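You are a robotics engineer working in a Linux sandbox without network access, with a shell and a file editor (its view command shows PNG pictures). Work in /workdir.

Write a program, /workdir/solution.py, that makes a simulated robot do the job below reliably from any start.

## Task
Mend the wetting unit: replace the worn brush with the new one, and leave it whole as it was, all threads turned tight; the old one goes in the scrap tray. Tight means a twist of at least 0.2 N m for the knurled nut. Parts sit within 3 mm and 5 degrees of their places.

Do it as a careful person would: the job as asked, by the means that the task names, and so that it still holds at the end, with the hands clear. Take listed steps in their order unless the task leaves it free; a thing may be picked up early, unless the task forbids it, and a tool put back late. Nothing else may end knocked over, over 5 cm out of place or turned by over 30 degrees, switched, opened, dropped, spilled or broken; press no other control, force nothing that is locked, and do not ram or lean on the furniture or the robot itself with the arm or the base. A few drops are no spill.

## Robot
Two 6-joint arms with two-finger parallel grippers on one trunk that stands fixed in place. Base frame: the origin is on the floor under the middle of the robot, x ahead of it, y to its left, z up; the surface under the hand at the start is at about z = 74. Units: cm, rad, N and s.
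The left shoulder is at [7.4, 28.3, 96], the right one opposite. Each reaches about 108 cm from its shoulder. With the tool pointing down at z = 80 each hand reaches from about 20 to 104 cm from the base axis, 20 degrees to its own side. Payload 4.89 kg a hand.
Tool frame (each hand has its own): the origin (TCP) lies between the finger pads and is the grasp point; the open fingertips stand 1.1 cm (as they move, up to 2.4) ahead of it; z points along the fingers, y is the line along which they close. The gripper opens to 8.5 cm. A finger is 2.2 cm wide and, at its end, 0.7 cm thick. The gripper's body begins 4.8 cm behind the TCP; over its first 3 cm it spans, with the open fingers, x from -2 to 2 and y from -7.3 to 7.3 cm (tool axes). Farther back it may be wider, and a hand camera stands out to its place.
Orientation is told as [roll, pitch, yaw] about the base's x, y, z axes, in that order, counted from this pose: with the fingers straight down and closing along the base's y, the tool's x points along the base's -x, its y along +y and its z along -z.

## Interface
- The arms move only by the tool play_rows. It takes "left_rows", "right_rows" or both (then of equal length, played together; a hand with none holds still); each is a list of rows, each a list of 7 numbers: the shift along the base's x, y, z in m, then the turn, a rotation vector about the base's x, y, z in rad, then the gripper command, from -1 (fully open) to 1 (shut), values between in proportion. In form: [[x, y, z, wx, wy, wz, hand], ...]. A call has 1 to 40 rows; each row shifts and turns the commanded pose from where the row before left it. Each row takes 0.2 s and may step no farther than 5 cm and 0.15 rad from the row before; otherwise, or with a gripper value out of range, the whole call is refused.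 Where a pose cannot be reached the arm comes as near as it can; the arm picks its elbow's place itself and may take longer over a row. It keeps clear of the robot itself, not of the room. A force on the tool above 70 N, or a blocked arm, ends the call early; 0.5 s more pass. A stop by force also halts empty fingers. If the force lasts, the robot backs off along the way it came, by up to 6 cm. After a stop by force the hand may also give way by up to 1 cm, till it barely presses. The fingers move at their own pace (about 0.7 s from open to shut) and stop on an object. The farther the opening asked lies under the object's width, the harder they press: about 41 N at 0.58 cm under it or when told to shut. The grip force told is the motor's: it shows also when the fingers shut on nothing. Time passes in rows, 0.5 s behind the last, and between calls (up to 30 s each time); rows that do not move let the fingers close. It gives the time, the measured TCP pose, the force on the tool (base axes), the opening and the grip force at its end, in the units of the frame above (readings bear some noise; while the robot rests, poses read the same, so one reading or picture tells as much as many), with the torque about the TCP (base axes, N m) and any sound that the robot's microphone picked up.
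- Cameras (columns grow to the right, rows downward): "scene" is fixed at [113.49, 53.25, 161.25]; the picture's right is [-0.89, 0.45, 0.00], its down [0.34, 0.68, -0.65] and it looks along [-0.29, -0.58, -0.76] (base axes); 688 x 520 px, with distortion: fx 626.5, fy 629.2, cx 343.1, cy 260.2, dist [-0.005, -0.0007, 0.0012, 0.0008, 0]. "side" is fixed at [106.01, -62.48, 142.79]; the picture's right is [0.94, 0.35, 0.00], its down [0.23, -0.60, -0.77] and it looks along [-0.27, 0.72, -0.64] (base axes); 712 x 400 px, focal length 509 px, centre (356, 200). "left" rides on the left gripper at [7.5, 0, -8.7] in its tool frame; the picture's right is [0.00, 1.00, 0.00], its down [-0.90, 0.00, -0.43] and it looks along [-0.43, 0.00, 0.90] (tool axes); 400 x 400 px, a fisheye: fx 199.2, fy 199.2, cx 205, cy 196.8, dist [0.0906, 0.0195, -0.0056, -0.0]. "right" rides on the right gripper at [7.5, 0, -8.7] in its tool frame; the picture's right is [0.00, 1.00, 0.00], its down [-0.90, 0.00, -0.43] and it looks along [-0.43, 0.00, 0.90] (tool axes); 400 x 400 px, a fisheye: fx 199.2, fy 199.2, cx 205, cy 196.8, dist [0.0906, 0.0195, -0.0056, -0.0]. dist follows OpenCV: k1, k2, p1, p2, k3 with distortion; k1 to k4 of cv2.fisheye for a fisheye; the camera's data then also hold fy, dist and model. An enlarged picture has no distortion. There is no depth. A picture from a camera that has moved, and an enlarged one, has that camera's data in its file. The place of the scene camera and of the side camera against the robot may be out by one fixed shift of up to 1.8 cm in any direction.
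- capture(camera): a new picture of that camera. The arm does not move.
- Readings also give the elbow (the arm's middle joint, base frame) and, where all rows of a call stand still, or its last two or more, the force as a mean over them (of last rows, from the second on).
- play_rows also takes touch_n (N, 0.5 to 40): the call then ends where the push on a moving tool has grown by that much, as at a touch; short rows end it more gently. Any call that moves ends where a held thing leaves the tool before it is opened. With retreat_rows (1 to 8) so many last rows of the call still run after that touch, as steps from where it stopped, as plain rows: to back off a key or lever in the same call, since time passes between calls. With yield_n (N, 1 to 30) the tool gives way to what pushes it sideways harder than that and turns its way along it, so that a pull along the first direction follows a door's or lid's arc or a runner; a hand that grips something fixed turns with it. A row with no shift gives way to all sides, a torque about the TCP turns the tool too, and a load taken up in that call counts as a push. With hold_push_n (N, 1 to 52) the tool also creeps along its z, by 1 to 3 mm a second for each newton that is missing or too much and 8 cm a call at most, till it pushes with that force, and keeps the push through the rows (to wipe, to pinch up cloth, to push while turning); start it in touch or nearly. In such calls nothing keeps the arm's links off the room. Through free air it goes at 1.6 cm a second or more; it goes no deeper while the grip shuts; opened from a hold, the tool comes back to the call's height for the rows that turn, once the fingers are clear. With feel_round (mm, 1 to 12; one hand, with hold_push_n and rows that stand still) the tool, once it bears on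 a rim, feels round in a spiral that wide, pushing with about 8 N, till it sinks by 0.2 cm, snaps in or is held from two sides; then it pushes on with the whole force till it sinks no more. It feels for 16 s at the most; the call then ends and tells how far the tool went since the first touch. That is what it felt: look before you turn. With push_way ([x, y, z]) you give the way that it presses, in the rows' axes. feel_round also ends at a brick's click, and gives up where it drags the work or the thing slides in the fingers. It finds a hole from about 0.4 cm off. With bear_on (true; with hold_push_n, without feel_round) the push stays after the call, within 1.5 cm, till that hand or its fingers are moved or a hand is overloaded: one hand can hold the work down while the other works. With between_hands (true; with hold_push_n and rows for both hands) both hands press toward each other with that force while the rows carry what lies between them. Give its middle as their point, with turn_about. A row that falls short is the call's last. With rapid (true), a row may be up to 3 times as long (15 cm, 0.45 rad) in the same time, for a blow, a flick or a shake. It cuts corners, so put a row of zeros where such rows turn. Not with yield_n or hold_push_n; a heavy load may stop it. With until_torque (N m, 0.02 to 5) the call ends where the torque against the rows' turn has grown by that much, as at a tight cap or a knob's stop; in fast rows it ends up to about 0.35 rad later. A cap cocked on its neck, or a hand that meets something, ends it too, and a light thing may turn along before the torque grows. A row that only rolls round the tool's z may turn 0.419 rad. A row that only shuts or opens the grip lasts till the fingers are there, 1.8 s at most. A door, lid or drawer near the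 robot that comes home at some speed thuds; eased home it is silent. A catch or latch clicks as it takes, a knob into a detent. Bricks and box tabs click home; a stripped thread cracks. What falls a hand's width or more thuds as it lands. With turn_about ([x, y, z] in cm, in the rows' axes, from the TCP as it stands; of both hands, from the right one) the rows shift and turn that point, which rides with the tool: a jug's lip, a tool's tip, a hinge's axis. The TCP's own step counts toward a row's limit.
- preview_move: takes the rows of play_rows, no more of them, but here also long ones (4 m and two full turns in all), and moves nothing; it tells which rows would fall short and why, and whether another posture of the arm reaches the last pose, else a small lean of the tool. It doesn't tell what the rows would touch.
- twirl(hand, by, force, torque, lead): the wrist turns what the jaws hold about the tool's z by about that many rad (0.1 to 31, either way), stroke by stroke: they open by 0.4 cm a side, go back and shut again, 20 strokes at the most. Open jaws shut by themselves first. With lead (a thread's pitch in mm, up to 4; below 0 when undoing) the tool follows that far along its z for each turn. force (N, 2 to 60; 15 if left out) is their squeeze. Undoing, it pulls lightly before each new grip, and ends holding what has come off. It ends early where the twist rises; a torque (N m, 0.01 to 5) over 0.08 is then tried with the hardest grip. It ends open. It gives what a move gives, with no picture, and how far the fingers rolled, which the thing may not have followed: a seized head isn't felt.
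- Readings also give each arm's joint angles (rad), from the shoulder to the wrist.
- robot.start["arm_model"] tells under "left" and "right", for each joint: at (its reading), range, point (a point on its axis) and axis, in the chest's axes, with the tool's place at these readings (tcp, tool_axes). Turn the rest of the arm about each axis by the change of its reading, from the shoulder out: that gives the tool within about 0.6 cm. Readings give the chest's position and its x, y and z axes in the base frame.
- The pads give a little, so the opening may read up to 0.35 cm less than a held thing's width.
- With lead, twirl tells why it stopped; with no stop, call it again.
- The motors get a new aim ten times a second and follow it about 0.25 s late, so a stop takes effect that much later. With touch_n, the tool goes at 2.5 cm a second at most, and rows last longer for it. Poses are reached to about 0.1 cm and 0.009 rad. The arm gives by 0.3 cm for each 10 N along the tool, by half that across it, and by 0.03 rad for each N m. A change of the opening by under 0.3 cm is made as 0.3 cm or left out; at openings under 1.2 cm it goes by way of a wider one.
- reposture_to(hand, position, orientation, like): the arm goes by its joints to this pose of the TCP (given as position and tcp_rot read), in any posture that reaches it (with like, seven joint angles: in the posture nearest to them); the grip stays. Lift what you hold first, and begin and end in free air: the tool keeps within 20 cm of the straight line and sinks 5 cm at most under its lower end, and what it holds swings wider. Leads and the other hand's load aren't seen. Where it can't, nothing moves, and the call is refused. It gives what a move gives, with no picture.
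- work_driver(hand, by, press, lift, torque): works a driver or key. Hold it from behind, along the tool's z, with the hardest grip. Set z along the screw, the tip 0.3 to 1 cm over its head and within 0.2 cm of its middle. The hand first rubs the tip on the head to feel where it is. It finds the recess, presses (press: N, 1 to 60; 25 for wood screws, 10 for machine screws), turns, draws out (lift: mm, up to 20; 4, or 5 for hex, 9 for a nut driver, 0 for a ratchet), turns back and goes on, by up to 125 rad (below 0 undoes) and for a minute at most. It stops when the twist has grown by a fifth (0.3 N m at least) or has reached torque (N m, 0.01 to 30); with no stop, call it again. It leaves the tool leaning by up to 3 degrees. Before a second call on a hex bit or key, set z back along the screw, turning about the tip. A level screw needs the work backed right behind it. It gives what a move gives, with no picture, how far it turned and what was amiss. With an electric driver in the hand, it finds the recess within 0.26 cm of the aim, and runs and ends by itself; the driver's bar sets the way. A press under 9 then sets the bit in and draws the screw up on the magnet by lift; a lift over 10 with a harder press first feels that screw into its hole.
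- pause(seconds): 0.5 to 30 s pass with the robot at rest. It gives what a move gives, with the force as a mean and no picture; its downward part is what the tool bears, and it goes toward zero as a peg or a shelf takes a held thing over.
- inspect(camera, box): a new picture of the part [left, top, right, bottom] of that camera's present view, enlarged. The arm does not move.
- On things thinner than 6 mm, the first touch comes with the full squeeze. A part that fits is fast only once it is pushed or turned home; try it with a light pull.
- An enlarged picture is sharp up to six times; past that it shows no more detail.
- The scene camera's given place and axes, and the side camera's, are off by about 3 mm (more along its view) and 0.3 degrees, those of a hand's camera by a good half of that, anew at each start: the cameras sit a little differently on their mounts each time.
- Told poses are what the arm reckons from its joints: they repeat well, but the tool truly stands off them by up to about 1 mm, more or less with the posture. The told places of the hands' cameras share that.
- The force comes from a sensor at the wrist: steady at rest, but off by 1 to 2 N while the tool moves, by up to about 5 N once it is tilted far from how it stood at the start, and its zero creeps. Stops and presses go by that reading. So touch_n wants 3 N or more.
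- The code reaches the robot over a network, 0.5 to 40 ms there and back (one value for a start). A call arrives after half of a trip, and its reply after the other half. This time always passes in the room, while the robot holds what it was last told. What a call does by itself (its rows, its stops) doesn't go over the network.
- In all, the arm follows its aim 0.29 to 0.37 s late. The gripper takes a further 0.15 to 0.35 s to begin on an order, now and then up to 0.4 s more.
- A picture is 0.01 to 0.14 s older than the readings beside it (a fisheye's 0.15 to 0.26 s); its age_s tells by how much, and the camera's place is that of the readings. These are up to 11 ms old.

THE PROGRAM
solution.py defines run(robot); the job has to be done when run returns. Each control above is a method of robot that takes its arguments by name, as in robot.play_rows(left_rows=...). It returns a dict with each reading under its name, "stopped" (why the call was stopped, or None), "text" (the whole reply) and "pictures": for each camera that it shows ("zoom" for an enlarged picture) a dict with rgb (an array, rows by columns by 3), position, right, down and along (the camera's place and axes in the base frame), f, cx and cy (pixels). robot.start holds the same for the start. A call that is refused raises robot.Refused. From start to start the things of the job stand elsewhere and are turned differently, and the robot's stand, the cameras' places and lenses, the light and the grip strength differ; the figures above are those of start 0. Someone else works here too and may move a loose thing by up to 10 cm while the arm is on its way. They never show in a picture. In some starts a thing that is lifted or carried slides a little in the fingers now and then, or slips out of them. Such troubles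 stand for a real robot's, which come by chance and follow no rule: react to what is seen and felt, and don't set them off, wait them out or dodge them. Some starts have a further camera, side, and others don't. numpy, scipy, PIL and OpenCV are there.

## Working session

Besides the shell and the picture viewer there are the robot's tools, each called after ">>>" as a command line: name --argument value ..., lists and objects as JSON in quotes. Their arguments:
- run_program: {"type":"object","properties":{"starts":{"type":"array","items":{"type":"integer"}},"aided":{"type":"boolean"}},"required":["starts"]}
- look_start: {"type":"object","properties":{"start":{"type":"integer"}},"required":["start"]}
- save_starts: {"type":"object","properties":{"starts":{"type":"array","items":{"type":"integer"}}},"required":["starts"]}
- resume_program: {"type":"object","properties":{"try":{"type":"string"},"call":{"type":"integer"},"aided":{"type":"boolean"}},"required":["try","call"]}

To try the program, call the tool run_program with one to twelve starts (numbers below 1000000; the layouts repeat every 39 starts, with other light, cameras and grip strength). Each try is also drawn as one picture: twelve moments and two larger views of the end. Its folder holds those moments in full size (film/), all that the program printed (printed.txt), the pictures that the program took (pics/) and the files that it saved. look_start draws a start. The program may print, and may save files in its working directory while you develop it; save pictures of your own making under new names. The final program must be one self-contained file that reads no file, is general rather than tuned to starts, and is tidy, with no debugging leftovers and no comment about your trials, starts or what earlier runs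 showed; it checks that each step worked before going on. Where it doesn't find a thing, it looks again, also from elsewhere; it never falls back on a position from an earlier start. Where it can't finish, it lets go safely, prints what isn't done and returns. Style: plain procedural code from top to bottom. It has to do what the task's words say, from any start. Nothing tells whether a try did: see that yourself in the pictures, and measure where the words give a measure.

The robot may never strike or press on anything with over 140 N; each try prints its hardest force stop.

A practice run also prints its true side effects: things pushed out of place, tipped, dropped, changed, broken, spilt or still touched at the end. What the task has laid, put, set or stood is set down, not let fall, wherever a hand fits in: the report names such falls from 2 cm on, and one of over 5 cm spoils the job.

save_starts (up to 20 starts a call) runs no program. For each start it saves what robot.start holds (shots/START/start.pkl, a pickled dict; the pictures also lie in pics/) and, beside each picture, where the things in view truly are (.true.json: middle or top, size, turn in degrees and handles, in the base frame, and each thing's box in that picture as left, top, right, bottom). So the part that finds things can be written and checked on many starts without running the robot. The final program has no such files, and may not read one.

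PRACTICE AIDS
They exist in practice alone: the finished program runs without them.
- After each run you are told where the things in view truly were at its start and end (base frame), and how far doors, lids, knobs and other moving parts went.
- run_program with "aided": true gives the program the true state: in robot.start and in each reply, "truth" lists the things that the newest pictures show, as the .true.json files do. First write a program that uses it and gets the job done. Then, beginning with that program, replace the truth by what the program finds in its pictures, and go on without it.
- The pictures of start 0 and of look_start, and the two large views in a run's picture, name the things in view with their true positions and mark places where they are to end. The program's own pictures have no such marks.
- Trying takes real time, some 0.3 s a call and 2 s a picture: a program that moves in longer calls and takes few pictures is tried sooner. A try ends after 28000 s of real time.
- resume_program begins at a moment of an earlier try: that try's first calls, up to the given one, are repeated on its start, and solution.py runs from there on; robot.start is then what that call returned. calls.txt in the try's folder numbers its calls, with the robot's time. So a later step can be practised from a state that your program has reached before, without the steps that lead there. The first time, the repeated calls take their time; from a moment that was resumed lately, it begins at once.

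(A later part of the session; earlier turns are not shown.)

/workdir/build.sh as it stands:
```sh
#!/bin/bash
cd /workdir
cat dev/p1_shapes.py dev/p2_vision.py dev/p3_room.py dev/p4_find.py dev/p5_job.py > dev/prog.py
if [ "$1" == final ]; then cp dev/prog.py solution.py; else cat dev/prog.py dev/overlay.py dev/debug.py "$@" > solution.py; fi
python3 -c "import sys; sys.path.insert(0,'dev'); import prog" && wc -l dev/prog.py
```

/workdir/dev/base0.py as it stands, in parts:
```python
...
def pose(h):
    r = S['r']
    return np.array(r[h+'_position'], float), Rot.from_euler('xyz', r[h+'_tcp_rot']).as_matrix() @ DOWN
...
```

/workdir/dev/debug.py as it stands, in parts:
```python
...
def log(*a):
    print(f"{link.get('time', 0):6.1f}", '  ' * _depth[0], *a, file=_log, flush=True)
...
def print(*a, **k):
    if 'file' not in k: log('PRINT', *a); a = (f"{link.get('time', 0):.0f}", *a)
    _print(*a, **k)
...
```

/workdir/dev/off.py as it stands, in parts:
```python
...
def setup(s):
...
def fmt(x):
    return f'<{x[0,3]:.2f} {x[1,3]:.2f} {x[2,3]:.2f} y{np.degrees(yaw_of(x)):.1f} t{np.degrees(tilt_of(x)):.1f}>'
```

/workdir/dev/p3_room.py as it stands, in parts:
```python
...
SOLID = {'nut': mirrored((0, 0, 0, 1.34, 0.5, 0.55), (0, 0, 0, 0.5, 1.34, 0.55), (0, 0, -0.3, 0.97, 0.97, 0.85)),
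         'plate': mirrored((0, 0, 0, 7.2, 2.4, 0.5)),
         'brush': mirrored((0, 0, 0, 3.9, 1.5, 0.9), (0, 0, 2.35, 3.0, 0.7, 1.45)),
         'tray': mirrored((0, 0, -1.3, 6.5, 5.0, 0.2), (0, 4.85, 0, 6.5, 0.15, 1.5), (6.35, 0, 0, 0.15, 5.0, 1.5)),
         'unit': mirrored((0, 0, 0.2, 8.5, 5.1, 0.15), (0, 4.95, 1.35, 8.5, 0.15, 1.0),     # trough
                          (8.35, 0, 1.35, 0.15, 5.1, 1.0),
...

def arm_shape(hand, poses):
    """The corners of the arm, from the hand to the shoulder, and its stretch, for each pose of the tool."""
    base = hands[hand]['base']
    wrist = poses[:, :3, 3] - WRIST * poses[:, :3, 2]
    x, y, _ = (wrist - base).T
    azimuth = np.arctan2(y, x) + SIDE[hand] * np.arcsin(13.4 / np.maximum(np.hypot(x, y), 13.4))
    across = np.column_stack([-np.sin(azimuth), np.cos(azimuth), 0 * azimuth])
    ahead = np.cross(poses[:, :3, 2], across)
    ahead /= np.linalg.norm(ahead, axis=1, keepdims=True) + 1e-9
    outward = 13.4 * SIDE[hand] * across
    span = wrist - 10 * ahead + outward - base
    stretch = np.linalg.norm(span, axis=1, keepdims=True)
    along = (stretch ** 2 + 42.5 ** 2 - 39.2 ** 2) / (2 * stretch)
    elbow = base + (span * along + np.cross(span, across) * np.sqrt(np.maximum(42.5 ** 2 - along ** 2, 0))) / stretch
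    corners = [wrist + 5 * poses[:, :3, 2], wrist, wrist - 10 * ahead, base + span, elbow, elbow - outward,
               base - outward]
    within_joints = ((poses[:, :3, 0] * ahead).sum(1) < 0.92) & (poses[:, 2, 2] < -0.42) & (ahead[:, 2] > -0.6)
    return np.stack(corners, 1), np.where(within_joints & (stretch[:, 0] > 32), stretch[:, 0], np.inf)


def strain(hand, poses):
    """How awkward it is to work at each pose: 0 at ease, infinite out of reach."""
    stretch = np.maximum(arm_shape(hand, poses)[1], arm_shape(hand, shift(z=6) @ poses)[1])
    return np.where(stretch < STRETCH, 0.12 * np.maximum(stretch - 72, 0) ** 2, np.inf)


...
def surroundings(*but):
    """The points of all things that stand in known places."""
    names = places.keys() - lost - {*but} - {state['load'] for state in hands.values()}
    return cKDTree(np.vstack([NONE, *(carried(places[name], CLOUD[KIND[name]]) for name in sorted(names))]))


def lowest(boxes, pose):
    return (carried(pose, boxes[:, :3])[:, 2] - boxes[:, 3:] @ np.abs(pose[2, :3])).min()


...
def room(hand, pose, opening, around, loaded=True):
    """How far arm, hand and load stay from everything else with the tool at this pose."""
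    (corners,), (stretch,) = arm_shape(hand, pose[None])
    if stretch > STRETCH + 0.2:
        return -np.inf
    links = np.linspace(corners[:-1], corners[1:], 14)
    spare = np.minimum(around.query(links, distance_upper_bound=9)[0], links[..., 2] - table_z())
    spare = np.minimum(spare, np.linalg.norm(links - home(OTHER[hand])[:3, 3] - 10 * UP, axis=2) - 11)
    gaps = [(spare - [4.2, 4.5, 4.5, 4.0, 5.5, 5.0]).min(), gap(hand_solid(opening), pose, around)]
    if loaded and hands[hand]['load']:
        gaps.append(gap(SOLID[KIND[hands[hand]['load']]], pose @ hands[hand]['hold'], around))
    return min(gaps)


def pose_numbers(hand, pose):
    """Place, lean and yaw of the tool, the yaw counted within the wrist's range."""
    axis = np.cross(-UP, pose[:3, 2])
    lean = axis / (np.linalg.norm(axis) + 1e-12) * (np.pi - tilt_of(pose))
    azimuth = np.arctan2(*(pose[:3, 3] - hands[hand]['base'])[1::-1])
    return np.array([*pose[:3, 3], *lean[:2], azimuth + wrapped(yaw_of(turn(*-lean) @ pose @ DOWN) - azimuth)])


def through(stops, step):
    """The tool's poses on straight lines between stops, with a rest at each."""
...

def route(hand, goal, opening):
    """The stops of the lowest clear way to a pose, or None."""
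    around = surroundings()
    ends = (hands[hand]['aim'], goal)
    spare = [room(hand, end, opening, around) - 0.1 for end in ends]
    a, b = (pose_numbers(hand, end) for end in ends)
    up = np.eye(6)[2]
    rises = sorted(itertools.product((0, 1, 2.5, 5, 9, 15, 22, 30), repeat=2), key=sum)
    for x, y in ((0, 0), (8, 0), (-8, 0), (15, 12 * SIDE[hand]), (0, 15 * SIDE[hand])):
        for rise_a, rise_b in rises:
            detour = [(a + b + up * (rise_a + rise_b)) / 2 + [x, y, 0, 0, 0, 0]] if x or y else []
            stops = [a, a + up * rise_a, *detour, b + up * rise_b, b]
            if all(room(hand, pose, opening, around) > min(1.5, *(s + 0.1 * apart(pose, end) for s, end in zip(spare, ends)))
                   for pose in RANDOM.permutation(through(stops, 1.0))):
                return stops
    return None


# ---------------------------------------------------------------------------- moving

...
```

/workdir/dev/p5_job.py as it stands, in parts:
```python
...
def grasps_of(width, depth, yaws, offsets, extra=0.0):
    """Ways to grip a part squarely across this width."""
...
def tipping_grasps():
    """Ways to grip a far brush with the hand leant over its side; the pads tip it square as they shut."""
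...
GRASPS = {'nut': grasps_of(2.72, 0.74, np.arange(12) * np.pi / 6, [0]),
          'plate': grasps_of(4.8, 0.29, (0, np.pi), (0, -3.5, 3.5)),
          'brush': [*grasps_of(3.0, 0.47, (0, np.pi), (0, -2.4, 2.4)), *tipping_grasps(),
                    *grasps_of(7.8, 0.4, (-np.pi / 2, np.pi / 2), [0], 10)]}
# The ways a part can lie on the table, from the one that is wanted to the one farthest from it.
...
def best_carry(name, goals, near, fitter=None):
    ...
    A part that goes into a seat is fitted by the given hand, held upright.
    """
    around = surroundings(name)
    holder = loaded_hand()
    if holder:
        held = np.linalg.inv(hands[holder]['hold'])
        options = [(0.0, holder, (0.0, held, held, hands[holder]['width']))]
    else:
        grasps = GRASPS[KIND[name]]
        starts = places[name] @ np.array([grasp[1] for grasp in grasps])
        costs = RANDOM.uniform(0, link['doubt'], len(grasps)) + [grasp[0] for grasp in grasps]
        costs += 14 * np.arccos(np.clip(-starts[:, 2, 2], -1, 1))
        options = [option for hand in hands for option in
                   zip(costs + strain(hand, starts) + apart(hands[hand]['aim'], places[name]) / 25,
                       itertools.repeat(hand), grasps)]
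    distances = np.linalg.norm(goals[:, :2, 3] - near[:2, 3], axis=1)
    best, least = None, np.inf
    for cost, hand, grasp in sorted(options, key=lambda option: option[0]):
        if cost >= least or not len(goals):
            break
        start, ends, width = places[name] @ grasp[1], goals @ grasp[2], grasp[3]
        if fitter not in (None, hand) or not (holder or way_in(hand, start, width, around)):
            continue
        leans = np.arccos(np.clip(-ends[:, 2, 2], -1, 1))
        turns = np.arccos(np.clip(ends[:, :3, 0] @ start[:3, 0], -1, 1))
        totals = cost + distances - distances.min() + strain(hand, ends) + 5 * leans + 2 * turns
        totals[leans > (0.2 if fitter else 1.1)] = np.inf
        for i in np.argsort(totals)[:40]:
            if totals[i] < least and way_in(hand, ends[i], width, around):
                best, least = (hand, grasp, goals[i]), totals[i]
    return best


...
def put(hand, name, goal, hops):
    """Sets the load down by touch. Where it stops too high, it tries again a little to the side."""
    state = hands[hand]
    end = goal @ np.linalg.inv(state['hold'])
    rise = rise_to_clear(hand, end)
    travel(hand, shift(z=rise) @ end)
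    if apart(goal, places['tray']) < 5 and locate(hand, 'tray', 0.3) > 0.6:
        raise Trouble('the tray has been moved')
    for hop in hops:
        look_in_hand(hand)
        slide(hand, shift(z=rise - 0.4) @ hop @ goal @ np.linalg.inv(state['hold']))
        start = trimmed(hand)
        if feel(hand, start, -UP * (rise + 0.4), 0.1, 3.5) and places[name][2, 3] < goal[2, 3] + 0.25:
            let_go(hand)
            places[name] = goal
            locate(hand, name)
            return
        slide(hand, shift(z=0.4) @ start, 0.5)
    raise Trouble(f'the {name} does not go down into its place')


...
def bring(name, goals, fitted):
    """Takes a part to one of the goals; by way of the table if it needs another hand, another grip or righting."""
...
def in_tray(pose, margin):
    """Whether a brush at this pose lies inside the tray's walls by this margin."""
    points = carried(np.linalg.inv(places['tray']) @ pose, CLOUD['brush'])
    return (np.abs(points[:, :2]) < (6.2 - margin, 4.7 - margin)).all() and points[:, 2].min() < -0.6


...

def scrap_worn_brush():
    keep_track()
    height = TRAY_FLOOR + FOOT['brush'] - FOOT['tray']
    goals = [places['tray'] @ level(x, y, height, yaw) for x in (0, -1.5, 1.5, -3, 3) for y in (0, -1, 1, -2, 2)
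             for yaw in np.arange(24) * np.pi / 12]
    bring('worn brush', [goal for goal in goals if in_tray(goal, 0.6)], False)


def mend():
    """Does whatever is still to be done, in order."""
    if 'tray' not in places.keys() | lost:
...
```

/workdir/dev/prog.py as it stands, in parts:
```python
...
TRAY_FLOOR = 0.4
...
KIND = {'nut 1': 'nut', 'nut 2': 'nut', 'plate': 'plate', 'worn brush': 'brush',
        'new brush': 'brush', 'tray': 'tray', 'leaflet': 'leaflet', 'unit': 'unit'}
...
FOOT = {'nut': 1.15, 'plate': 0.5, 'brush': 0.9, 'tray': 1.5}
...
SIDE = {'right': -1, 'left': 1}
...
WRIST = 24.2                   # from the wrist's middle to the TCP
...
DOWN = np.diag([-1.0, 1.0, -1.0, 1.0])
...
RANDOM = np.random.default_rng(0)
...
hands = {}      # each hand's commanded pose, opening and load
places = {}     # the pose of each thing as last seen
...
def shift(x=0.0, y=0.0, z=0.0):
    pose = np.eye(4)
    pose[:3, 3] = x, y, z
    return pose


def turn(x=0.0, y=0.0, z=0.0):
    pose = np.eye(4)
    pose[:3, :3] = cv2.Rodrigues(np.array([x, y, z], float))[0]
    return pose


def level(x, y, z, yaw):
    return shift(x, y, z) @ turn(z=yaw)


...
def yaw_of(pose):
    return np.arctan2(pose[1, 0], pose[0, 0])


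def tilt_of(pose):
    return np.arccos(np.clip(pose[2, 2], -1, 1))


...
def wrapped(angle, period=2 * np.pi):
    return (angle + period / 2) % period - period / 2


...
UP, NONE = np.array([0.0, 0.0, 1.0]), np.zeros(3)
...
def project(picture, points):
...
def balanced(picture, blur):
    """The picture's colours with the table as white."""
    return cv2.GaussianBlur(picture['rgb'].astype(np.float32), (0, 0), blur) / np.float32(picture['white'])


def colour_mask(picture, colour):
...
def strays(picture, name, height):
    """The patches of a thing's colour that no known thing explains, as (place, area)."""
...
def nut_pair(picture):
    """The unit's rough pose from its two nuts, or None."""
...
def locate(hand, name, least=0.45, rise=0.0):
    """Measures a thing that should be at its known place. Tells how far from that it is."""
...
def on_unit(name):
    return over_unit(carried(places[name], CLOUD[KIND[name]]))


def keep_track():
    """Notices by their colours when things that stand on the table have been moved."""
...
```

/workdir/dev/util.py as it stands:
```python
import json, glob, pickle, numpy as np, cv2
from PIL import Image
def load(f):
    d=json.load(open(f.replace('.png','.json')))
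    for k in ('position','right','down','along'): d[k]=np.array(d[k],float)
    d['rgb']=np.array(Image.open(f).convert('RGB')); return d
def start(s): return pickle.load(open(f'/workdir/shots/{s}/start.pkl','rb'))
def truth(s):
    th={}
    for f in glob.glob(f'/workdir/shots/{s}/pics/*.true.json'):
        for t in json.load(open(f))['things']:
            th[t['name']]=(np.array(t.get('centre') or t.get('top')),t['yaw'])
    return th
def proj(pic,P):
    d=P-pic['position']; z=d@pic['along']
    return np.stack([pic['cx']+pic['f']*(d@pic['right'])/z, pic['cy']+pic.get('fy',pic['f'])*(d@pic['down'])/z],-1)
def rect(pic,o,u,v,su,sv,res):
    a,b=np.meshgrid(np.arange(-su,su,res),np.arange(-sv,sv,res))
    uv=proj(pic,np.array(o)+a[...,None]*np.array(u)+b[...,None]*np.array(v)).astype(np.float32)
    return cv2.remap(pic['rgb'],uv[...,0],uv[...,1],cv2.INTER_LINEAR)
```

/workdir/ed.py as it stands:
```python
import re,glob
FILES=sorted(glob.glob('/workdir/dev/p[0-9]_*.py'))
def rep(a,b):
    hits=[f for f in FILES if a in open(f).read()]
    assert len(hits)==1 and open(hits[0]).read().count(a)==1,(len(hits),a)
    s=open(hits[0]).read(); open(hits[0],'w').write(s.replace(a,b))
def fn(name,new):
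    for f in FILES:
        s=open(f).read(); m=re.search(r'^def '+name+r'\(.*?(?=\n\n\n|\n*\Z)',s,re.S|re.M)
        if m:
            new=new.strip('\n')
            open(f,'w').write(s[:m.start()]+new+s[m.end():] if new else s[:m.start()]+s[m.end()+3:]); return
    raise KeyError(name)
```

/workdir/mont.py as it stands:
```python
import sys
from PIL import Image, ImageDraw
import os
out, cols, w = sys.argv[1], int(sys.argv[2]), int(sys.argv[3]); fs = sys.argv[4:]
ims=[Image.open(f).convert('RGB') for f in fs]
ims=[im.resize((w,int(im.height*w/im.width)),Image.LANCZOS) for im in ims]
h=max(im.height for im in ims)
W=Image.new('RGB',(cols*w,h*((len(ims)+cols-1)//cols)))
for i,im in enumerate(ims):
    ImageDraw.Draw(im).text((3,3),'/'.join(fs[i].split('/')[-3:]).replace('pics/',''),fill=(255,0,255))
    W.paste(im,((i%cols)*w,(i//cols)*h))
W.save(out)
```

```bash
cd /workdir && python3 - <<'EOF'
import sys; sys.path.insert(0,'dev')
from off import *
S=start(1)
for h in ('left','right'):
    print({k:np.round(v,2).tolist() for k,v in S['arm_model'][h].items()})
EOF
python3 mont.py /tmp/m.png 2 700 shots/1/pics/000_scene.png shots/1/pics/000_side.png
```

```text
Traceback (most recent call last):
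  File "<stdin>", line 5, in <module>
numpy._core._exceptions._UFuncOutputCastingError: Cannot cast ufunc 'multiply' output from dtype('float64') to dtype('bool') with casting rule 'same_kind'
```

View /tmp/m.png

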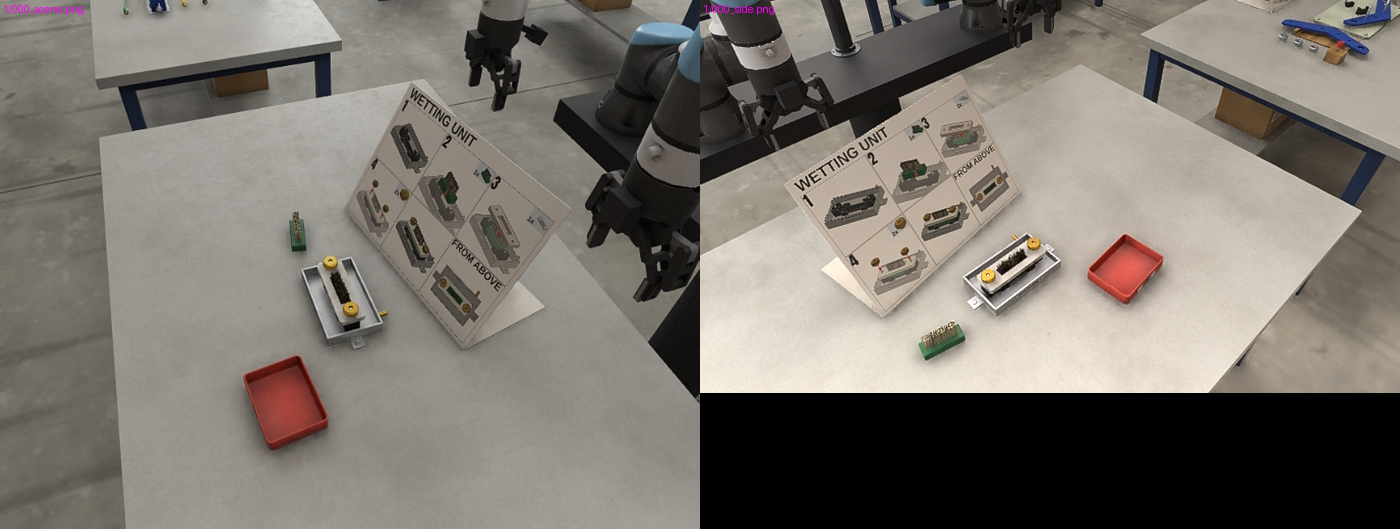

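```bash
cd /workdir && python3 - <<'EOF'
import sys; sys.path.insert(0,'dev')
from off import *
S=start(1)
for h in ('left','right'):
    for k,v in S['arm_model'][h].items():
        if k in('at','range'): print(h,k,np.round(v,2).tolist())
print(S['arm_model']['left'].keys()); print(np.round(S['arm_model']['left']['point'],1).tolist())
EOF
```

```text
left at [0.24, 0.31, 0.0, 1.41, 1.72, 1.57, 0.24]
left range [[-2.97, 2.97], [-1.66, 1.95], [0.0, 0.0], [0.03, 2.86], [-1.15, 4.76], [-2.97, 2.97], [-3.05, 3.05]]
right at [-0.12, -0.01, 0.0, 1.95, 1.93, 1.57, -0.12]
right range [[-2.97, 2.97], [-1.66, 1.95], [0.0, 0.0], [0.03, 2.86], [-1.15, 4.76], [-2.97, 2.97], [-3.05, 3.05]]
dict_keys(['at', 'range', 'point', 'axis', 'slides', 'tcp', 'tool_axes'])
[[6.0, 42.0, 0.0], [2.8, 28.6, 0.0], [2.8, 28.6, 0.0], [18.5, 38.3, 40.4], [56.2, 29.2, 34.6], [53.3, 16.9, 34.6], [63.0, 14.6, 24.6]]
```

```bash
cd /workdir && cat > /tmp/e1.py <<'EOF'
import sys; sys.path.insert(0,'/workdir')
from ed import *
fn('arm_shape','''
def arm_shape(hand, poses):
    """For each pose of the tool: the arm's corners from hand to shoulder, its stretch and its wrist's roll."""
    base = hands[hand]['base']
    wrist = poses[:, :3, 3] - WRIST * poses[:, :3, 2]
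    x, y, _ = (wrist - base).T
    azimuth = np.arctan2(y, x) + SIDE[hand] * np.arcsin(13.4 / np.maximum(np.hypot(x, y), 13.4))
    across = np.column_stack([-np.sin(azimuth), np.cos(azimuth), 0 * azimuth])
    ahead = np.cross(poses[:, :3, 2], across)
    ahead /= np.linalg.norm(ahead, axis=1, keepdims=True) + 1e-9
    outward = 13.4 * SIDE[hand] * across
    span = wrist - 10 * ahead + outward - base
    stretch = np.linalg.norm(span, axis=1, keepdims=True)
    along = (stretch ** 2 + 42.5 ** 2 - 39.2 ** 2) / (2 * stretch)
    elbow = base + (span * along + np.cross(span, across) * np.sqrt(np.maximum(42.5 ** 2 - along ** 2, 0))) / stretch
    corners = [wrist + 5 * poses[:, :3, 2], wrist, wrist - 10 * ahead, base + span, elbow, elbow - outward,
               base - outward]
    roll = np.arctan2(-(poses[:, :3, 1] * ahead).sum(1), -(poses[:, :3, 0] * ahead).sum(1))
    within_joints = (np.abs(roll) < 2.9) & (poses[:, 2, 2] < -0.42) & (ahead[:, 2] > -0.85) & (stretch[:, 0] > 32)
    return np.stack(corners, 1), np.where(within_joints, stretch[:, 0], np.inf), roll
''')
rep("(corners,), (stretch,) = arm_shape","(corners,), (stretch,), _ = arm_shape")
fn('pose_numbers','''
def pose_numbers(hand, pose):
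    """Place, lean and yaw of the tool, the yaw counted within the wrist's range."""
    axis = np.cross(-UP, pose[:3, 2])
    lean = axis / (np.linalg.norm(axis) + 1e-12) * (np.pi - tilt_of(pose))
    about = np.arctan2(*(pose[:3, 3] - hands[hand]['base'])[1::-1]) + arm_shape(hand, pose[None])[2][0]
    return np.array([*pose[:3, 3], *lean[:2], about + wrapped(yaw_of(turn(*-lean) @ pose @ DOWN) - about)])
''')
fn('route','''
def route(hand, goal, opening):
    """The stops of the lowest clear way to a pose, or None. Near its ends it may be as narrow as they are."""
    around = surroundings()
    ends = np.array([hands[hand]['aim'], goal])
    spare = [room(hand, end, opening, around) - 0.1 for end in ends]
    a, b = (pose_numbers(hand, end) for end in ends)
    up = np.eye(6)[2]
    rises = sorted(itertools.product((0, 1, 2.5, 5, 9, 15, 22, 30), repeat=2), key=sum)
    for wanted, x, y in ((1.5, 0, 0), (1.5, 8, 0), (1.5, -8, 0), (1.5, 15, 12), (1.5, 0, 15), (0.5, 0, 0), (0.5, -8, 6)):
        for rise_a, rise_b in rises:
            detour = [(a + b + up * (rise_a + rise_b)) / 2 + [x, y * SIDE[hand], 0, 0, 0, 0]] if x or y else []
            stops = [a, a + up * rise_a, *detour, b + up * rise_b, b]
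            poses = RANDOM.permutation([goal, *through(stops, 1.0)])
            needs = (spare + 0.2 * np.linalg.norm(poses[:, None, :2, 3] - ends[:, :2, 3], axis=2)).min(1)
            if all(room(hand, pose, opening, around) > min(need, wanted) for pose, need in zip(poses, needs)):
                return stops
    return None
''')
rep('''        grasps = GRASPS[KIND[name]]
''','''        grasps = GRASPS[KIND[name]] + (tipping_grasps() if KIND[name] == 'brush' and not on_unit(name) else [])
''')
rep('''[*grasps_of(3.0, 0.47, (0, np.pi), (0, -2.4, 2.4)), *tipping_grasps(),
                    *grasps_of(7.8, 0.4, (-np.pi / 2, np.pi / 2), [0], 10)]}''','''[*grasps_of(3.0, 0.47, (0, np.pi), (0, -2.4, 2.4)),
                    *grasps_of(7.8, 0.4, (-np.pi / 2, np.pi / 2), [0], 10)]}''')
EOF
python3 /tmp/e1.py && ./build.sh && sed -i 's/Pool(4)/Pool(2)/' dev/t_plan.py && time OMP_NUM_THREADS=1 python3 dev/t_plan.py "[(s,0) for s in range(20)]"
```

```text
1299 dev/prog.py
0,0 ok n8 cpu3 worn :lw3.0t10r0c0 new b:rw3.0t10r0c0
1,0 FAIL the worn brush cannot be brought to its placebrush <92.00 -34.10 74.90 y-102.0 t0.0> tray <104.00 2.10 75.50 y95.0 t0.0> n7 cpu9 plate:rw4.8t0r0c2 worn :lw3.0t50r0c5 worn :lw3.0t10r0c0 worn :lw3.0t10r0c0 worn :lw3.0t10r0c0
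6,0 ok n8 cpu3 nut 2:rw2.72t10r0c0
11,0 ok n9 cpu3 new b:lw3.0t10r0c0
12,0 ok n8 cpu3 new b:rw3.0t0r0c6
13,0 ok n8 cpu4 worn :lw3.0t10r0c0
14,0 ok n9 cpu4 worn :lw3.0t10r0c0 new b:lw7.8t30r0c14
17,0 ok n8 cpu3 new b:rw3.0t10r0c0
18,0 ok n8 cpu3 worn :rw3.0t10r0c0
19,0 ok n8 cpu5 worn :lw3.0t10r0c0 new b:rw3.0t10r0c6 nut 2:lw2.72t10r0c0
20
real	0m38.257s
user	1m13.257s
sys	0m0.158s
```

```bash
cd /workdir && cat > /tmp/t1.py <<'EOF'
import sys; sys.path.insert(0,'/workdir/dev')
from off import *
setup(1)
name='worn brush'
height = TRAY_FLOOR + FOOT['brush'] - FOOT['tray']
goals = [places['tray'] @ level(x, y, height, yaw) for x in (0, -1.5, 1.5, -3, 3) for y in (0, -1, 1, -2, 2) for yaw in np.arange(24) * np.pi / 12]
goals=np.array([g for g in goals if in_tray(g,.6)])
around=surroundings(name)
res=[]
for hand in hands:
  for c,b,h,w in GRASPS['brush']:
    ends=goals@h; st=strain(hand,ends)
    for i in np.where(np.isfinite(st))[0]:
        res.append((room(hand,ends[i],w+1,around,False),hand,c,w,st[i],ends[i]))
res.sort(key=lambda r:-r[0]); print(len(res))
for r in res[:10]:
    print(round(r[0],2),r[1],round(r[2],1),r[3],round(r[4],1),fmt(r[5]@DOWN),'roll',arm_shape(r[1],r[5][None])[2].round(2),[(o,round(float(room(r[1],r[5],r[3]+1,surroundings(*(places.keys()-{o})),False)),2)) for o in ('leaflet','tray','unit')])
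EOF
python3 /tmp/t1.py
```

```text
1126
0.16 left 5.4 3.0 8.9 <102.62 3.26 77.45 y140.0 t40.0> roll [2.73] [('leaflet', 0.92), ('tray', 0.16), ('unit', 0.92)]
0.16 left 5.4 3.0 8.9 <102.62 3.26 77.45 y-40.0 t40.0> roll [-0.41] [('leaflet', 0.92), ('tray', 0.16), ('unit', 0.92)]
0.16 left 5.4 3.0 8.9 <102.62 3.26 77.45 y-40.0 t40.0> roll [-0.41] [('leaflet', 0.92), ('tray', 0.16), ('unit', 0.92)]
0.16 left 5.4 3.0 8.9 <102.62 3.26 77.45 y140.0 t40.0> roll [2.73] [('leaflet', 0.92), ('tray', 0.16), ('unit', 0.92)]
0.15 left 5.4 3.0 7.6 <102.49 4.75 77.45 y140.0 t40.0> roll [2.71] [('leaflet', 0.92), ('tray', 0.15), ('unit', 0.92)]
0.15 left 5.4 3.0 7.6 <102.49 4.75 77.45 y-40.0 t40.0> roll [-0.43] [('leaflet', 0.92), ('tray', 0.15), ('unit', 0.92)]
0.15 left 5.4 3.0 7.6 <102.49 4.75 77.45 y-40.0 t40.0> roll [-0.43] [('leaflet', 0.92), ('tray', 0.15), ('unit', 0.92)]
0.15 left 5.4 3.0 7.6 <102.49 4.75 77.45 y140.0 t40.0> roll [2.71] [('leaflet', 0.92), ('tray', 0.15), ('unit', 0.92)]
0.01 left 3.6 3.0 9.3 <102.77 3.13 77.22 y140.0 t40.0> roll [2.73] [('leaflet', 0.69), ('tray', 0.01), ('unit', 0.69)]
0.01 left 3.6 3.0 9.3 <102.77 3.13 77.22 y-40.0 t40.0> roll [-0.41] [('leaflet', 0.69), ('tray', 0.01), ('unit', 0.69)]
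```

```bash
cd /workdir && cat > /tmp/e1.py <<'EOF'
import sys; sys.path.insert(0,'/workdir')
from ed import *
fn('scrap_worn_brush','''
def scrap_worn_brush():
    """Sets the worn brush on the tray's floor: flat, or on an edge if the hand has to lean to get there."""
    keep_track()
    leans = [turn(x, y) for x in (0, -0.35, 0.35) for y in (0, -0.3, 0.3)]
    rests = [shift(z=TRAY_FLOOR - FOOT['tray'] - lowest(SOLID['brush'], lean)) @ lean for lean in leans]
    goals = [places['tray'] @ level(x, y, 0, yaw) @ rest for x in (0, -1, 1, -2, 2) for y in (0, -1, 1, -2, 2)
             for yaw in np.arange(24) * np.pi / 12 for rest in rests]
    bring('worn brush', [goal for goal in goals if in_tray(goal, 0.6)], False)
''')
rep('''    distances = np.linalg.norm(goals[:, :2, 3] - near[:2, 3], axis=1)
    best, least''','''    distances = np.linalg.norm(goals[:, :2, 3] - near[:2, 3], axis=1) + 20 * goals[:, 2, 3]
    best, least''')
rep('''        for i in np.argsort(totals)[:40]:
''','''        order = np.argsort(totals)
        for i in (*order[:40], *order[40:600:7]):
''')
rep('''            places[name] = goal
            locate(hand, name)
''','''            flat = level(*goal[:2, 3], lowest(SOLID[KIND[name]], goal) + FOOT[KIND[name]], yaw_of(goal))
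            places[name] = flat if tilt_of(goal) < 0.7 else goal
            locate(hand, name)
''')
EOF
python3 /tmp/e1.py && ./build.sh && time OMP_NUM_THREADS=1 python3 dev/t_plan.py "[(1,0)]+[(s,k) for s in range(20) for k in range(1,7)]" > /tmp/o.txt; grep -c . /tmp/o.txt; grep -E "FAIL|n9|n1|w7.8|r8|r16|^1," /tmp/o.txt | cut -c1-260
```

```text
1303 dev/prog.py
69
1,0 ok n8 cpu7 plate:rw4.8t0r0c2 worn :lw3.0t50r0c5 plate:rw4.8t0r0c2 nut 2:rw2.72t10r0c0
0,3 ok n8 cpu4 worn :lw3.0t10r0c0 new b:rw3.0t19r16c9
1,1 ok n8 cpu5 worn :lw3.0t50r0c5 new b:rw3.0t10r0c0 nut 2:rw2.72t10r0c0
1,2 FAIL the worn brush cannot be brought to its placebrush <92.00 -34.10 74.90 y-102.0 t0.0> tray <103.76 -5.76 75.50 y95.0 t0.0> n7 cpu17 plate:rw4.8t0r0c2
1,3 ok n8 cpu6 worn :lw3.0t50r0c5 new b:rw3.0t10r0c0 nut 2:rw2.72t10r0c0
1,4 ok n8 cpu6 plate:rw4.8t0r0c2 worn :lw3.0t50r0c5 new b:rw3.0t10r0c0 plate:rw4.8t0r0c2 nut 2:rw2.72t10r0c0
1,5 ok n8 cpu8 plate:rw4.8t0r0c2 worn :lw3.0t50r0c5 plate:rw4.8t0r0c2 nut 2:rw2.72t10r0c0
1,6 ok n8 cpu6 worn :lw3.0t50r0c5 new b:rw3.0t8r8c7 nut 2:rw2.72t10r0c0
11,1 ok n9 cpu3 new b:lw3.0t10r0c0
11,2 ok n9 cpu3 new b:lw3.0t10r0c0
11,3 ok n8 cpu3 new b:lw3.0t19r16c9
11,4 ok n9 cpu3 new b:lw3.0t10r0c0
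11,5 ok n9 cpu3 new b:lw3.0t10r0c0
11,6 ok n9 cpu3 new b:lw3.0t10r0c0
12,3 ok n8 cpu3 new b:rw3.0t8r8c7
12,4 ok n8 cpu3 new b:rw3.0t16r16c9
13,1 ok n9 cpu5 worn :lw3.0t10r0c0 new b:rw3.0t30r0c2
13,6 ok n8 cpu4 worn :lw3.0t10r0c0 new b:rw3.0t16r16c9
14,1 ok n9 cpu4 worn :lw3.0t10r0c0 new b:rw3.0t25r16c9 new b:rw3.0t10r0c0
14,2 ok n9 cpu4 new b:lw7.8t30r0c14
14,3 ok n9 cpu4 worn :lw3.0t10r0c0 new b:lw3.0t40r0c6
14,4 ok n8 cpu3 worn :lw3.0t10r0c0 new b:rw3.0t19r16c9
14,5 ok n9 cpu4 new b:lw7.8t30r0c14
14,6 ok n9 cpu4 worn :lw3.0t10r0c0 new b:lw3.0t40r0c6
17,3 ok n8 cpu3 new b:rw3.0t16r16c9
17,4 ok n8 cpu3 new b:rw3.0t16r16c9
17,6 ok n9 cpu3 new b:rw7.8t30r0c14 new b:rw3.0t0r0c2
19,3 FAIL no hand can carry the new brush from where it liesbrush <100.14 -15.44 74.90 y-63.0 t0.0> tray <86.70 19.80 75.50 y84.0 t0.0> n4 cpu5 worn :lw3.0t10r0c0
19,4 FAIL no hand can carry the new brush from where it liesbrush <101.72 -1.52 74.90 y173.9 t0.0> tray <86.70 19.80 75.50 y84.0 t0.0> n4 cpu5 worn :lw3.0t10r0c0
19,6 FAIL no hand can carry the new brush from where it liesbrush <100.69 -4.24 74.90 y68.5 t0.0> tray <86.70 19.80 75.50 y84.0 t0.0> n4 cpu5 worn :lw3.0t10r0c0
real	3m37.600s
user	7m8.746s
sys	0m0.542s
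```

```bash
cd /workdir && df -h . | tail -1; grep -h "fit.* tray" runs/015_start*/log.txt | cut -c1-150 | head -20; fs=""; for s in 5 3 17 18; do n=$(grep -m1 "fit.* tray" runs/015_start$s/log.txt | sed 's/.*fit#\([0-9]*\).*/\1/'); fs="$fs runs/015_start$s/fit$(printf %03d $n).jpg"; done; python3 mont.py /tmp/m.png 3 500 $fs runs/015_start18/pics/014_scene.png runs/015_start18/pics/015_side.png
```

```text
/dev/vda        252G  1.8G   80G   3% /
  28.4      fit#8 <genexpr> tray 0.55 <62.50 16.21 75.43 y57.2 t0.0> d [-0.07 -0.12 -0.  ] 
  30.4      fit#8 <genexpr> tray 0.65 <93.60 17.20 75.47 y-72.9 t0.0> d [-0.02 -0.01  0.  ] 
  71.6      fit#19 <genexpr> tray 0.62 <93.55 17.26 75.42 y-72.7 t0.0> d [-0.05 -0.01  0.  ] 
 112.6      fit#30 <genexpr> tray 0.61 <93.62 17.26 75.42 y107.3 t0.0> d [0.01 0.01 0.  ] 
 154.8      fit#41 <genexpr> tray 0.59 <93.60 17.26 75.40 y107.3 t0.0> d [ 0.  0. -0.] 
 195.6      fit#52 <genexpr> tray 0.56 <93.48 17.22 75.41 y-72.7 t0.0> d [-0.1  -0.03  0.  ] 
  26.9      fit#8 <genexpr> tray 0.57 <65.74 14.46 75.45 y114.4 t0.0> d [-0.    0.02  0.  ] 
  28.4      fit#8 <genexpr> tray 0.51 <81.29 22.85 75.37 y-99.9 t0.0> d [ 0.   -0.03 -0.  ] 
  28.6      fit#8 <genexpr> tray 0.51 <79.62 12.46 75.54 y70.0 t0.0> d [-0. -0.  0.] 
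  27.8      fit#8 <genexpr> tray 0.47 <79.97 19.02 75.42 y85.0 t0.0> d [-0.   -0.03  0.  ] 
  27.8      fit#10 <genexpr> tray 0.52 <79.90 19.24 75.42 y85.3 t0.0> d [-0.    0.01 -0.  ] 
  29.5      fit#8 <genexpr> tray 0.55 <89.90 19.12 75.45 y-80.4 t0.0> d [-0.  0. -0.] 
  27.5      fit#8 <genexpr> tray 0.46 <70.11 12.49 75.43 y-109.8 t0.0> d [-0.01 -0.    0.  ] 
  27.5      fit#10 <genexpr> tray 0.49 <69.68 11.64 75.43 y70.2 t0.0> d [-0.   -0.01 -0.  ] 
  27.5      fit#12 <genexpr> tray 0.46 <70.41 11.60 75.43 y-110.0 t0.0> d [-0.    0.01 -0.  ] 
  27.5      fit#14 <genexpr> tray 0.42 <70.87 11.66 75.43 y-109.2 t0.0> d [-0.  0. -0.] 
  47.5      fit#16 <genexpr> tray 0.48 <70.72 12.13 75.43 y-109.7 t0.0> d [0.07 0.23 0.  ] TRUE [70.6, 12.1, 75.5] y70.0 t0
```

View /tmp/m.png

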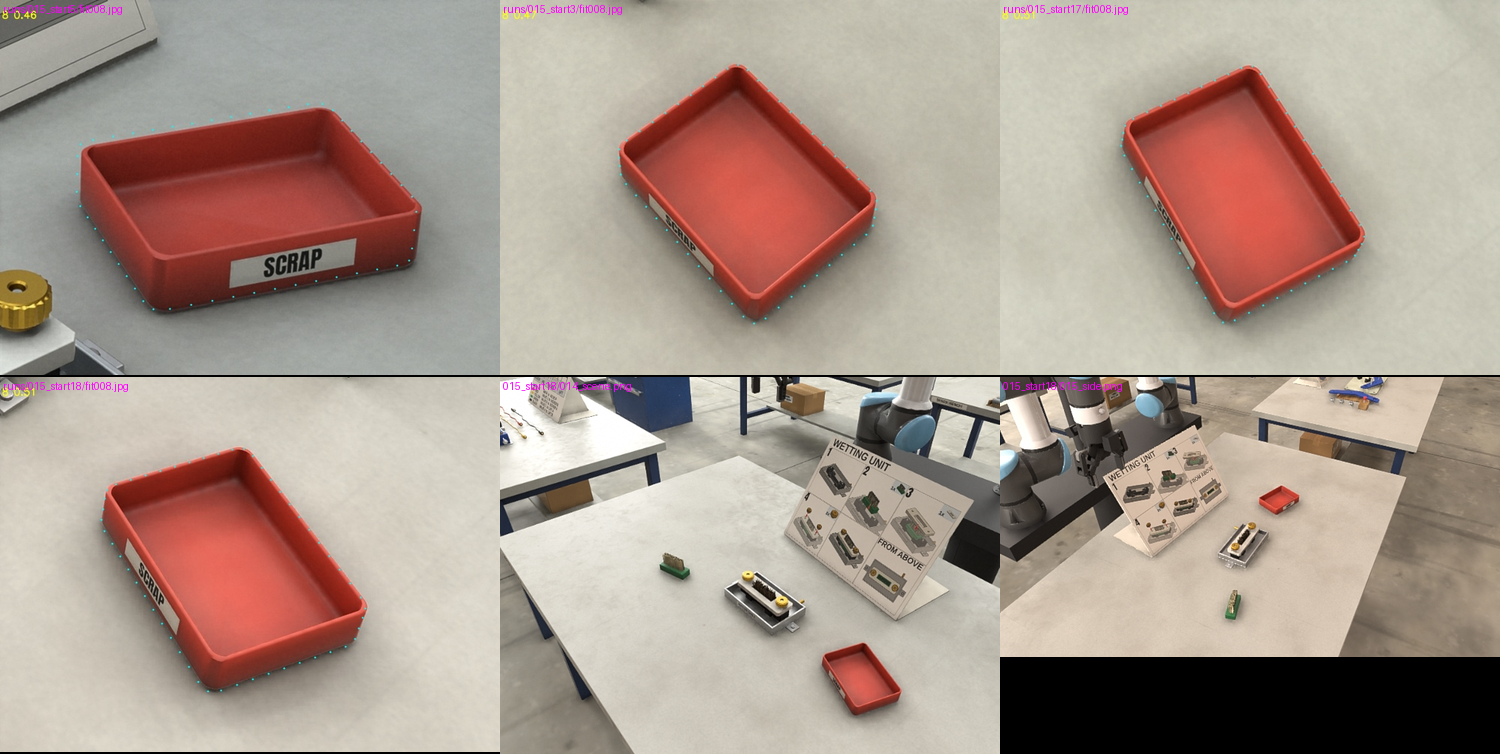

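```bash
cd /workdir && head -c 600 runs/015_start18/pics/031_zoom.json; echo; sed -n 28,50p runs/015_start18/calls.txt | cut -c1-120; cat > /tmp/t3.py <<'EOF'
import sys,re; sys.path.insert(0,'/workdir/dev')
from off import *
def white(run,c):
    l=[x for x in open(run+'/log.txt') if f' {c} white' in x][0]
    return np.array(re.search(r'white \[(.*?)\]',l).group(1).split(),float)
if __name__=='__main__':
  for run in sorted(glob.glob('runs/015_*')):
    for c,f in (('scene','014_scene'),('side','015_side')):
        try: p=load(f'{run}/pics/{f}.png')
        except Exception: continue
        p['white']=white(run,c)
        print(run[-8:],c,nut_pair(p) is not None,[(a[:2].round(0).tolist(),round(b,1)) for a,b in strays(p,'nut 1',5.15)][:6])
EOF
python3 /tmp/t3.py | sed 's/np.float64//g'
```

```text
{"position": [130.33, 39.21, 144.86], "right": [-0.7655, 0.6434, 0.0], "down": [0.3963, 0.4715, -0.7878], "along": [-0.5069, -0.6031, -0.616], "f": 3524.5, "cx": 958.2, "cy": 238.7, "age_s": 0.037}
28 28.6 s inspect
29 29.2 s inspect
30 33.0 s play_rows
31 33.1 s inspect
32 36.2 s play_rows
33 36.2 s inspect
34 41.3 s play_rows
35 41.3 s inspect
36 46.5 s play_rows
37 46.5 s inspect
38 48.0 s play_rows
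39 50.6 s play_rows
40 52.1 s play_rows
41 54.0 s play_rows
42 59.8 s play_rows
43 59.9 s inspect
44 61.4 s play_rows
45 65.1 s play_rows
46 66.4 s play_rows
47 68.1 s play_rows
48 68.1 s inspect
49 70.1 s play_rows
50 73.6 s play_rows
_start12 scene True [([69.0, -15.0], (5.1)), ([69.0, -3.0], (4.5)), ([35.0, -4.0], (1.5))]
_start12 side True [([69.0, -5.0], (4.2)), ([69.0, -16.0], (3.8))]
_start14 scene True [([79.0, -5.0], (5.0)), ([80.0, 6.0], (4.5)), ([46.0, -11.0], (1.8))]
_start14 side False [([79.0, 6.0], (2.5)), ([79.0, -5.0], (1.8))]
_start15 scene True [([68.0, -5.0], (4.4)), ([68.0, -17.0], (4.0))]
_start15 side True [([69.0, -15.0], (4.4)), ([69.0, -4.0], (3.7)), ([38.0, 2.0], (1.1))]
_start17 scene True [([74.0, -0.0], (4.3)), ([74.0, -12.0], (3.9))]
_start17 side True [([74.0, -11.0], (3.5)), ([74.0, 1.0], (2.8))]
_start18 scene False [([80.0, -10.0], (1.8)), ([80.0, -21.0], (1.5))]
_start18 side True [([79.0, -20.0], (2.9)), ([79.0, -8.0], (2.3))]
5_start3 scene True [([68.0, 1.0], (4.3)), ([68.0, -11.0], (3.9))]
5_start3 side True [([68.0, -10.0], (2.9)), ([68.0, 2.0], (2.3))]
5_start4 scene True [([72.0, 5.0], (4.1)), ([72.0, -7.0], (3.7))]
5_start4 side True [([73.0, -5.0], (3.8)), ([73.0, 7.0], (3.5))]
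5_start5 scene True [([73.0, -15.0], (4.4)), ([73.0, -4.0], (4.0)), ([38.0, -2.0], (1.3))]
5_start5 side False [([74.0, -16.0], (2.0)), ([74.0, -4.0], (1.9))]
```

```bash
cd /workdir && cat > /tmp/t4.py <<'EOF'
import sys; sys.path.insert(0,'/tmp')
from t3 import *
ims=[];ms=[]
for s,c,f in ((18,'scene','014_scene'),(14,'side','015_side'),(5,'side','015_side'),(12,'scene','014_scene'),(18,'side','015_side')):
    run=f'runs/015_start{s}'; p=load(f'{run}/pics/{f}.png'); p['white']=white(run,c)
    setup(s); u,v=project(p,places['unit'][:3,3]+[0,0,4]).astype(int)
    sl=np.s_[v-45:v+45,u-45:u+45]
    ims.append(cv2.resize(p['rgb'][sl],None,fx=3.3,fy=3.3,interpolation=cv2.INTER_NEAREST))
    b=balanced(p,.9); ratio=np.clip(b[...,2]/(b[...,0]+1e-3),0,1)
    m=np.dstack([colour_mask(p,'gold')*255,(ratio<.62)*255,ratio*255]).astype(np.uint8)
    ms.append(cv2.resize(m[sl],None,fx=3.3,fy=3.3,interpolation=cv2.INTER_NEAREST)))
    q=b[sl].reshape(-1,3); q=q[np.argsort(q[:,2]-q[:,0])[:30]]; print(s,c,p['white'],q.mean(0))
Image.fromarray(np.vstack([np.hstack(ims),np.hstack(ms)])).save('/tmp/m.png')
EOF
python3 /tmp/t4.py
```

```text
  File "/tmp/t4.py", line 11
    ms.append(cv2.resize(m[sl],None,fx=3.3,fy=3.3,interpolation=cv2.INTER_NEAREST)))
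                                                                                   ^
SyntaxError: unmatched ')'
```

View /tmp/m.png

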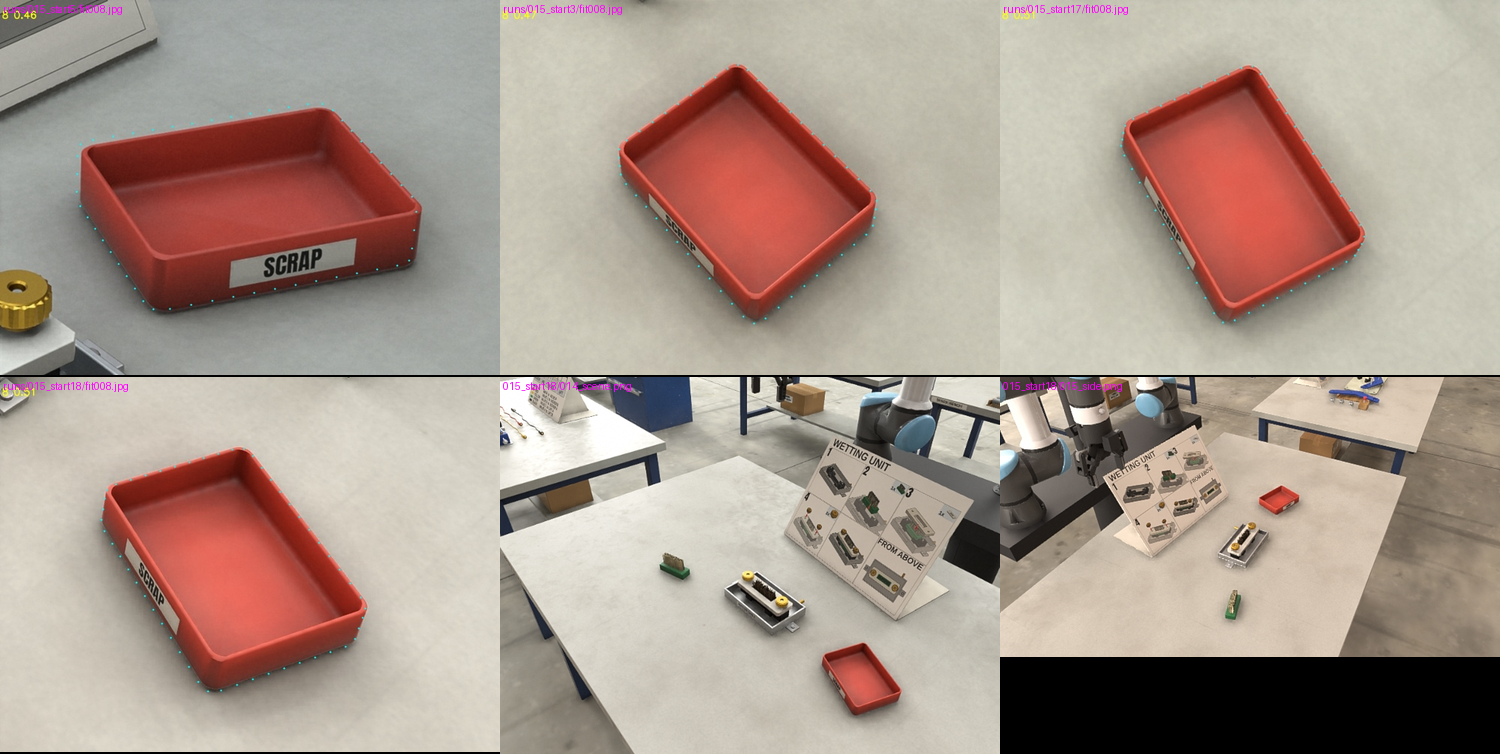

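```bash
cd /workdir && sed -i 's/interpolation=cv2.INTER_NEAREST)))/interpolation=cv2.INTER_NEAREST))/' /tmp/t4.py && rm /tmp/m.png && python3 /tmp/t4.py
```

```text
18 scene [201. 196. 184.] [1.2007387  1.0582616  0.53140754]
14 side [154. 153. 138.] [1.1532187  0.9454394  0.47565836]
5 side [165. 164. 157.] [1.2749523 1.0554754 0.5603533]
12 scene [153. 155. 153.] [1.2786005 1.0264485 0.3889473]
18 side [207. 190. 171.] [0.97087276 0.64717424 0.35243824]
```

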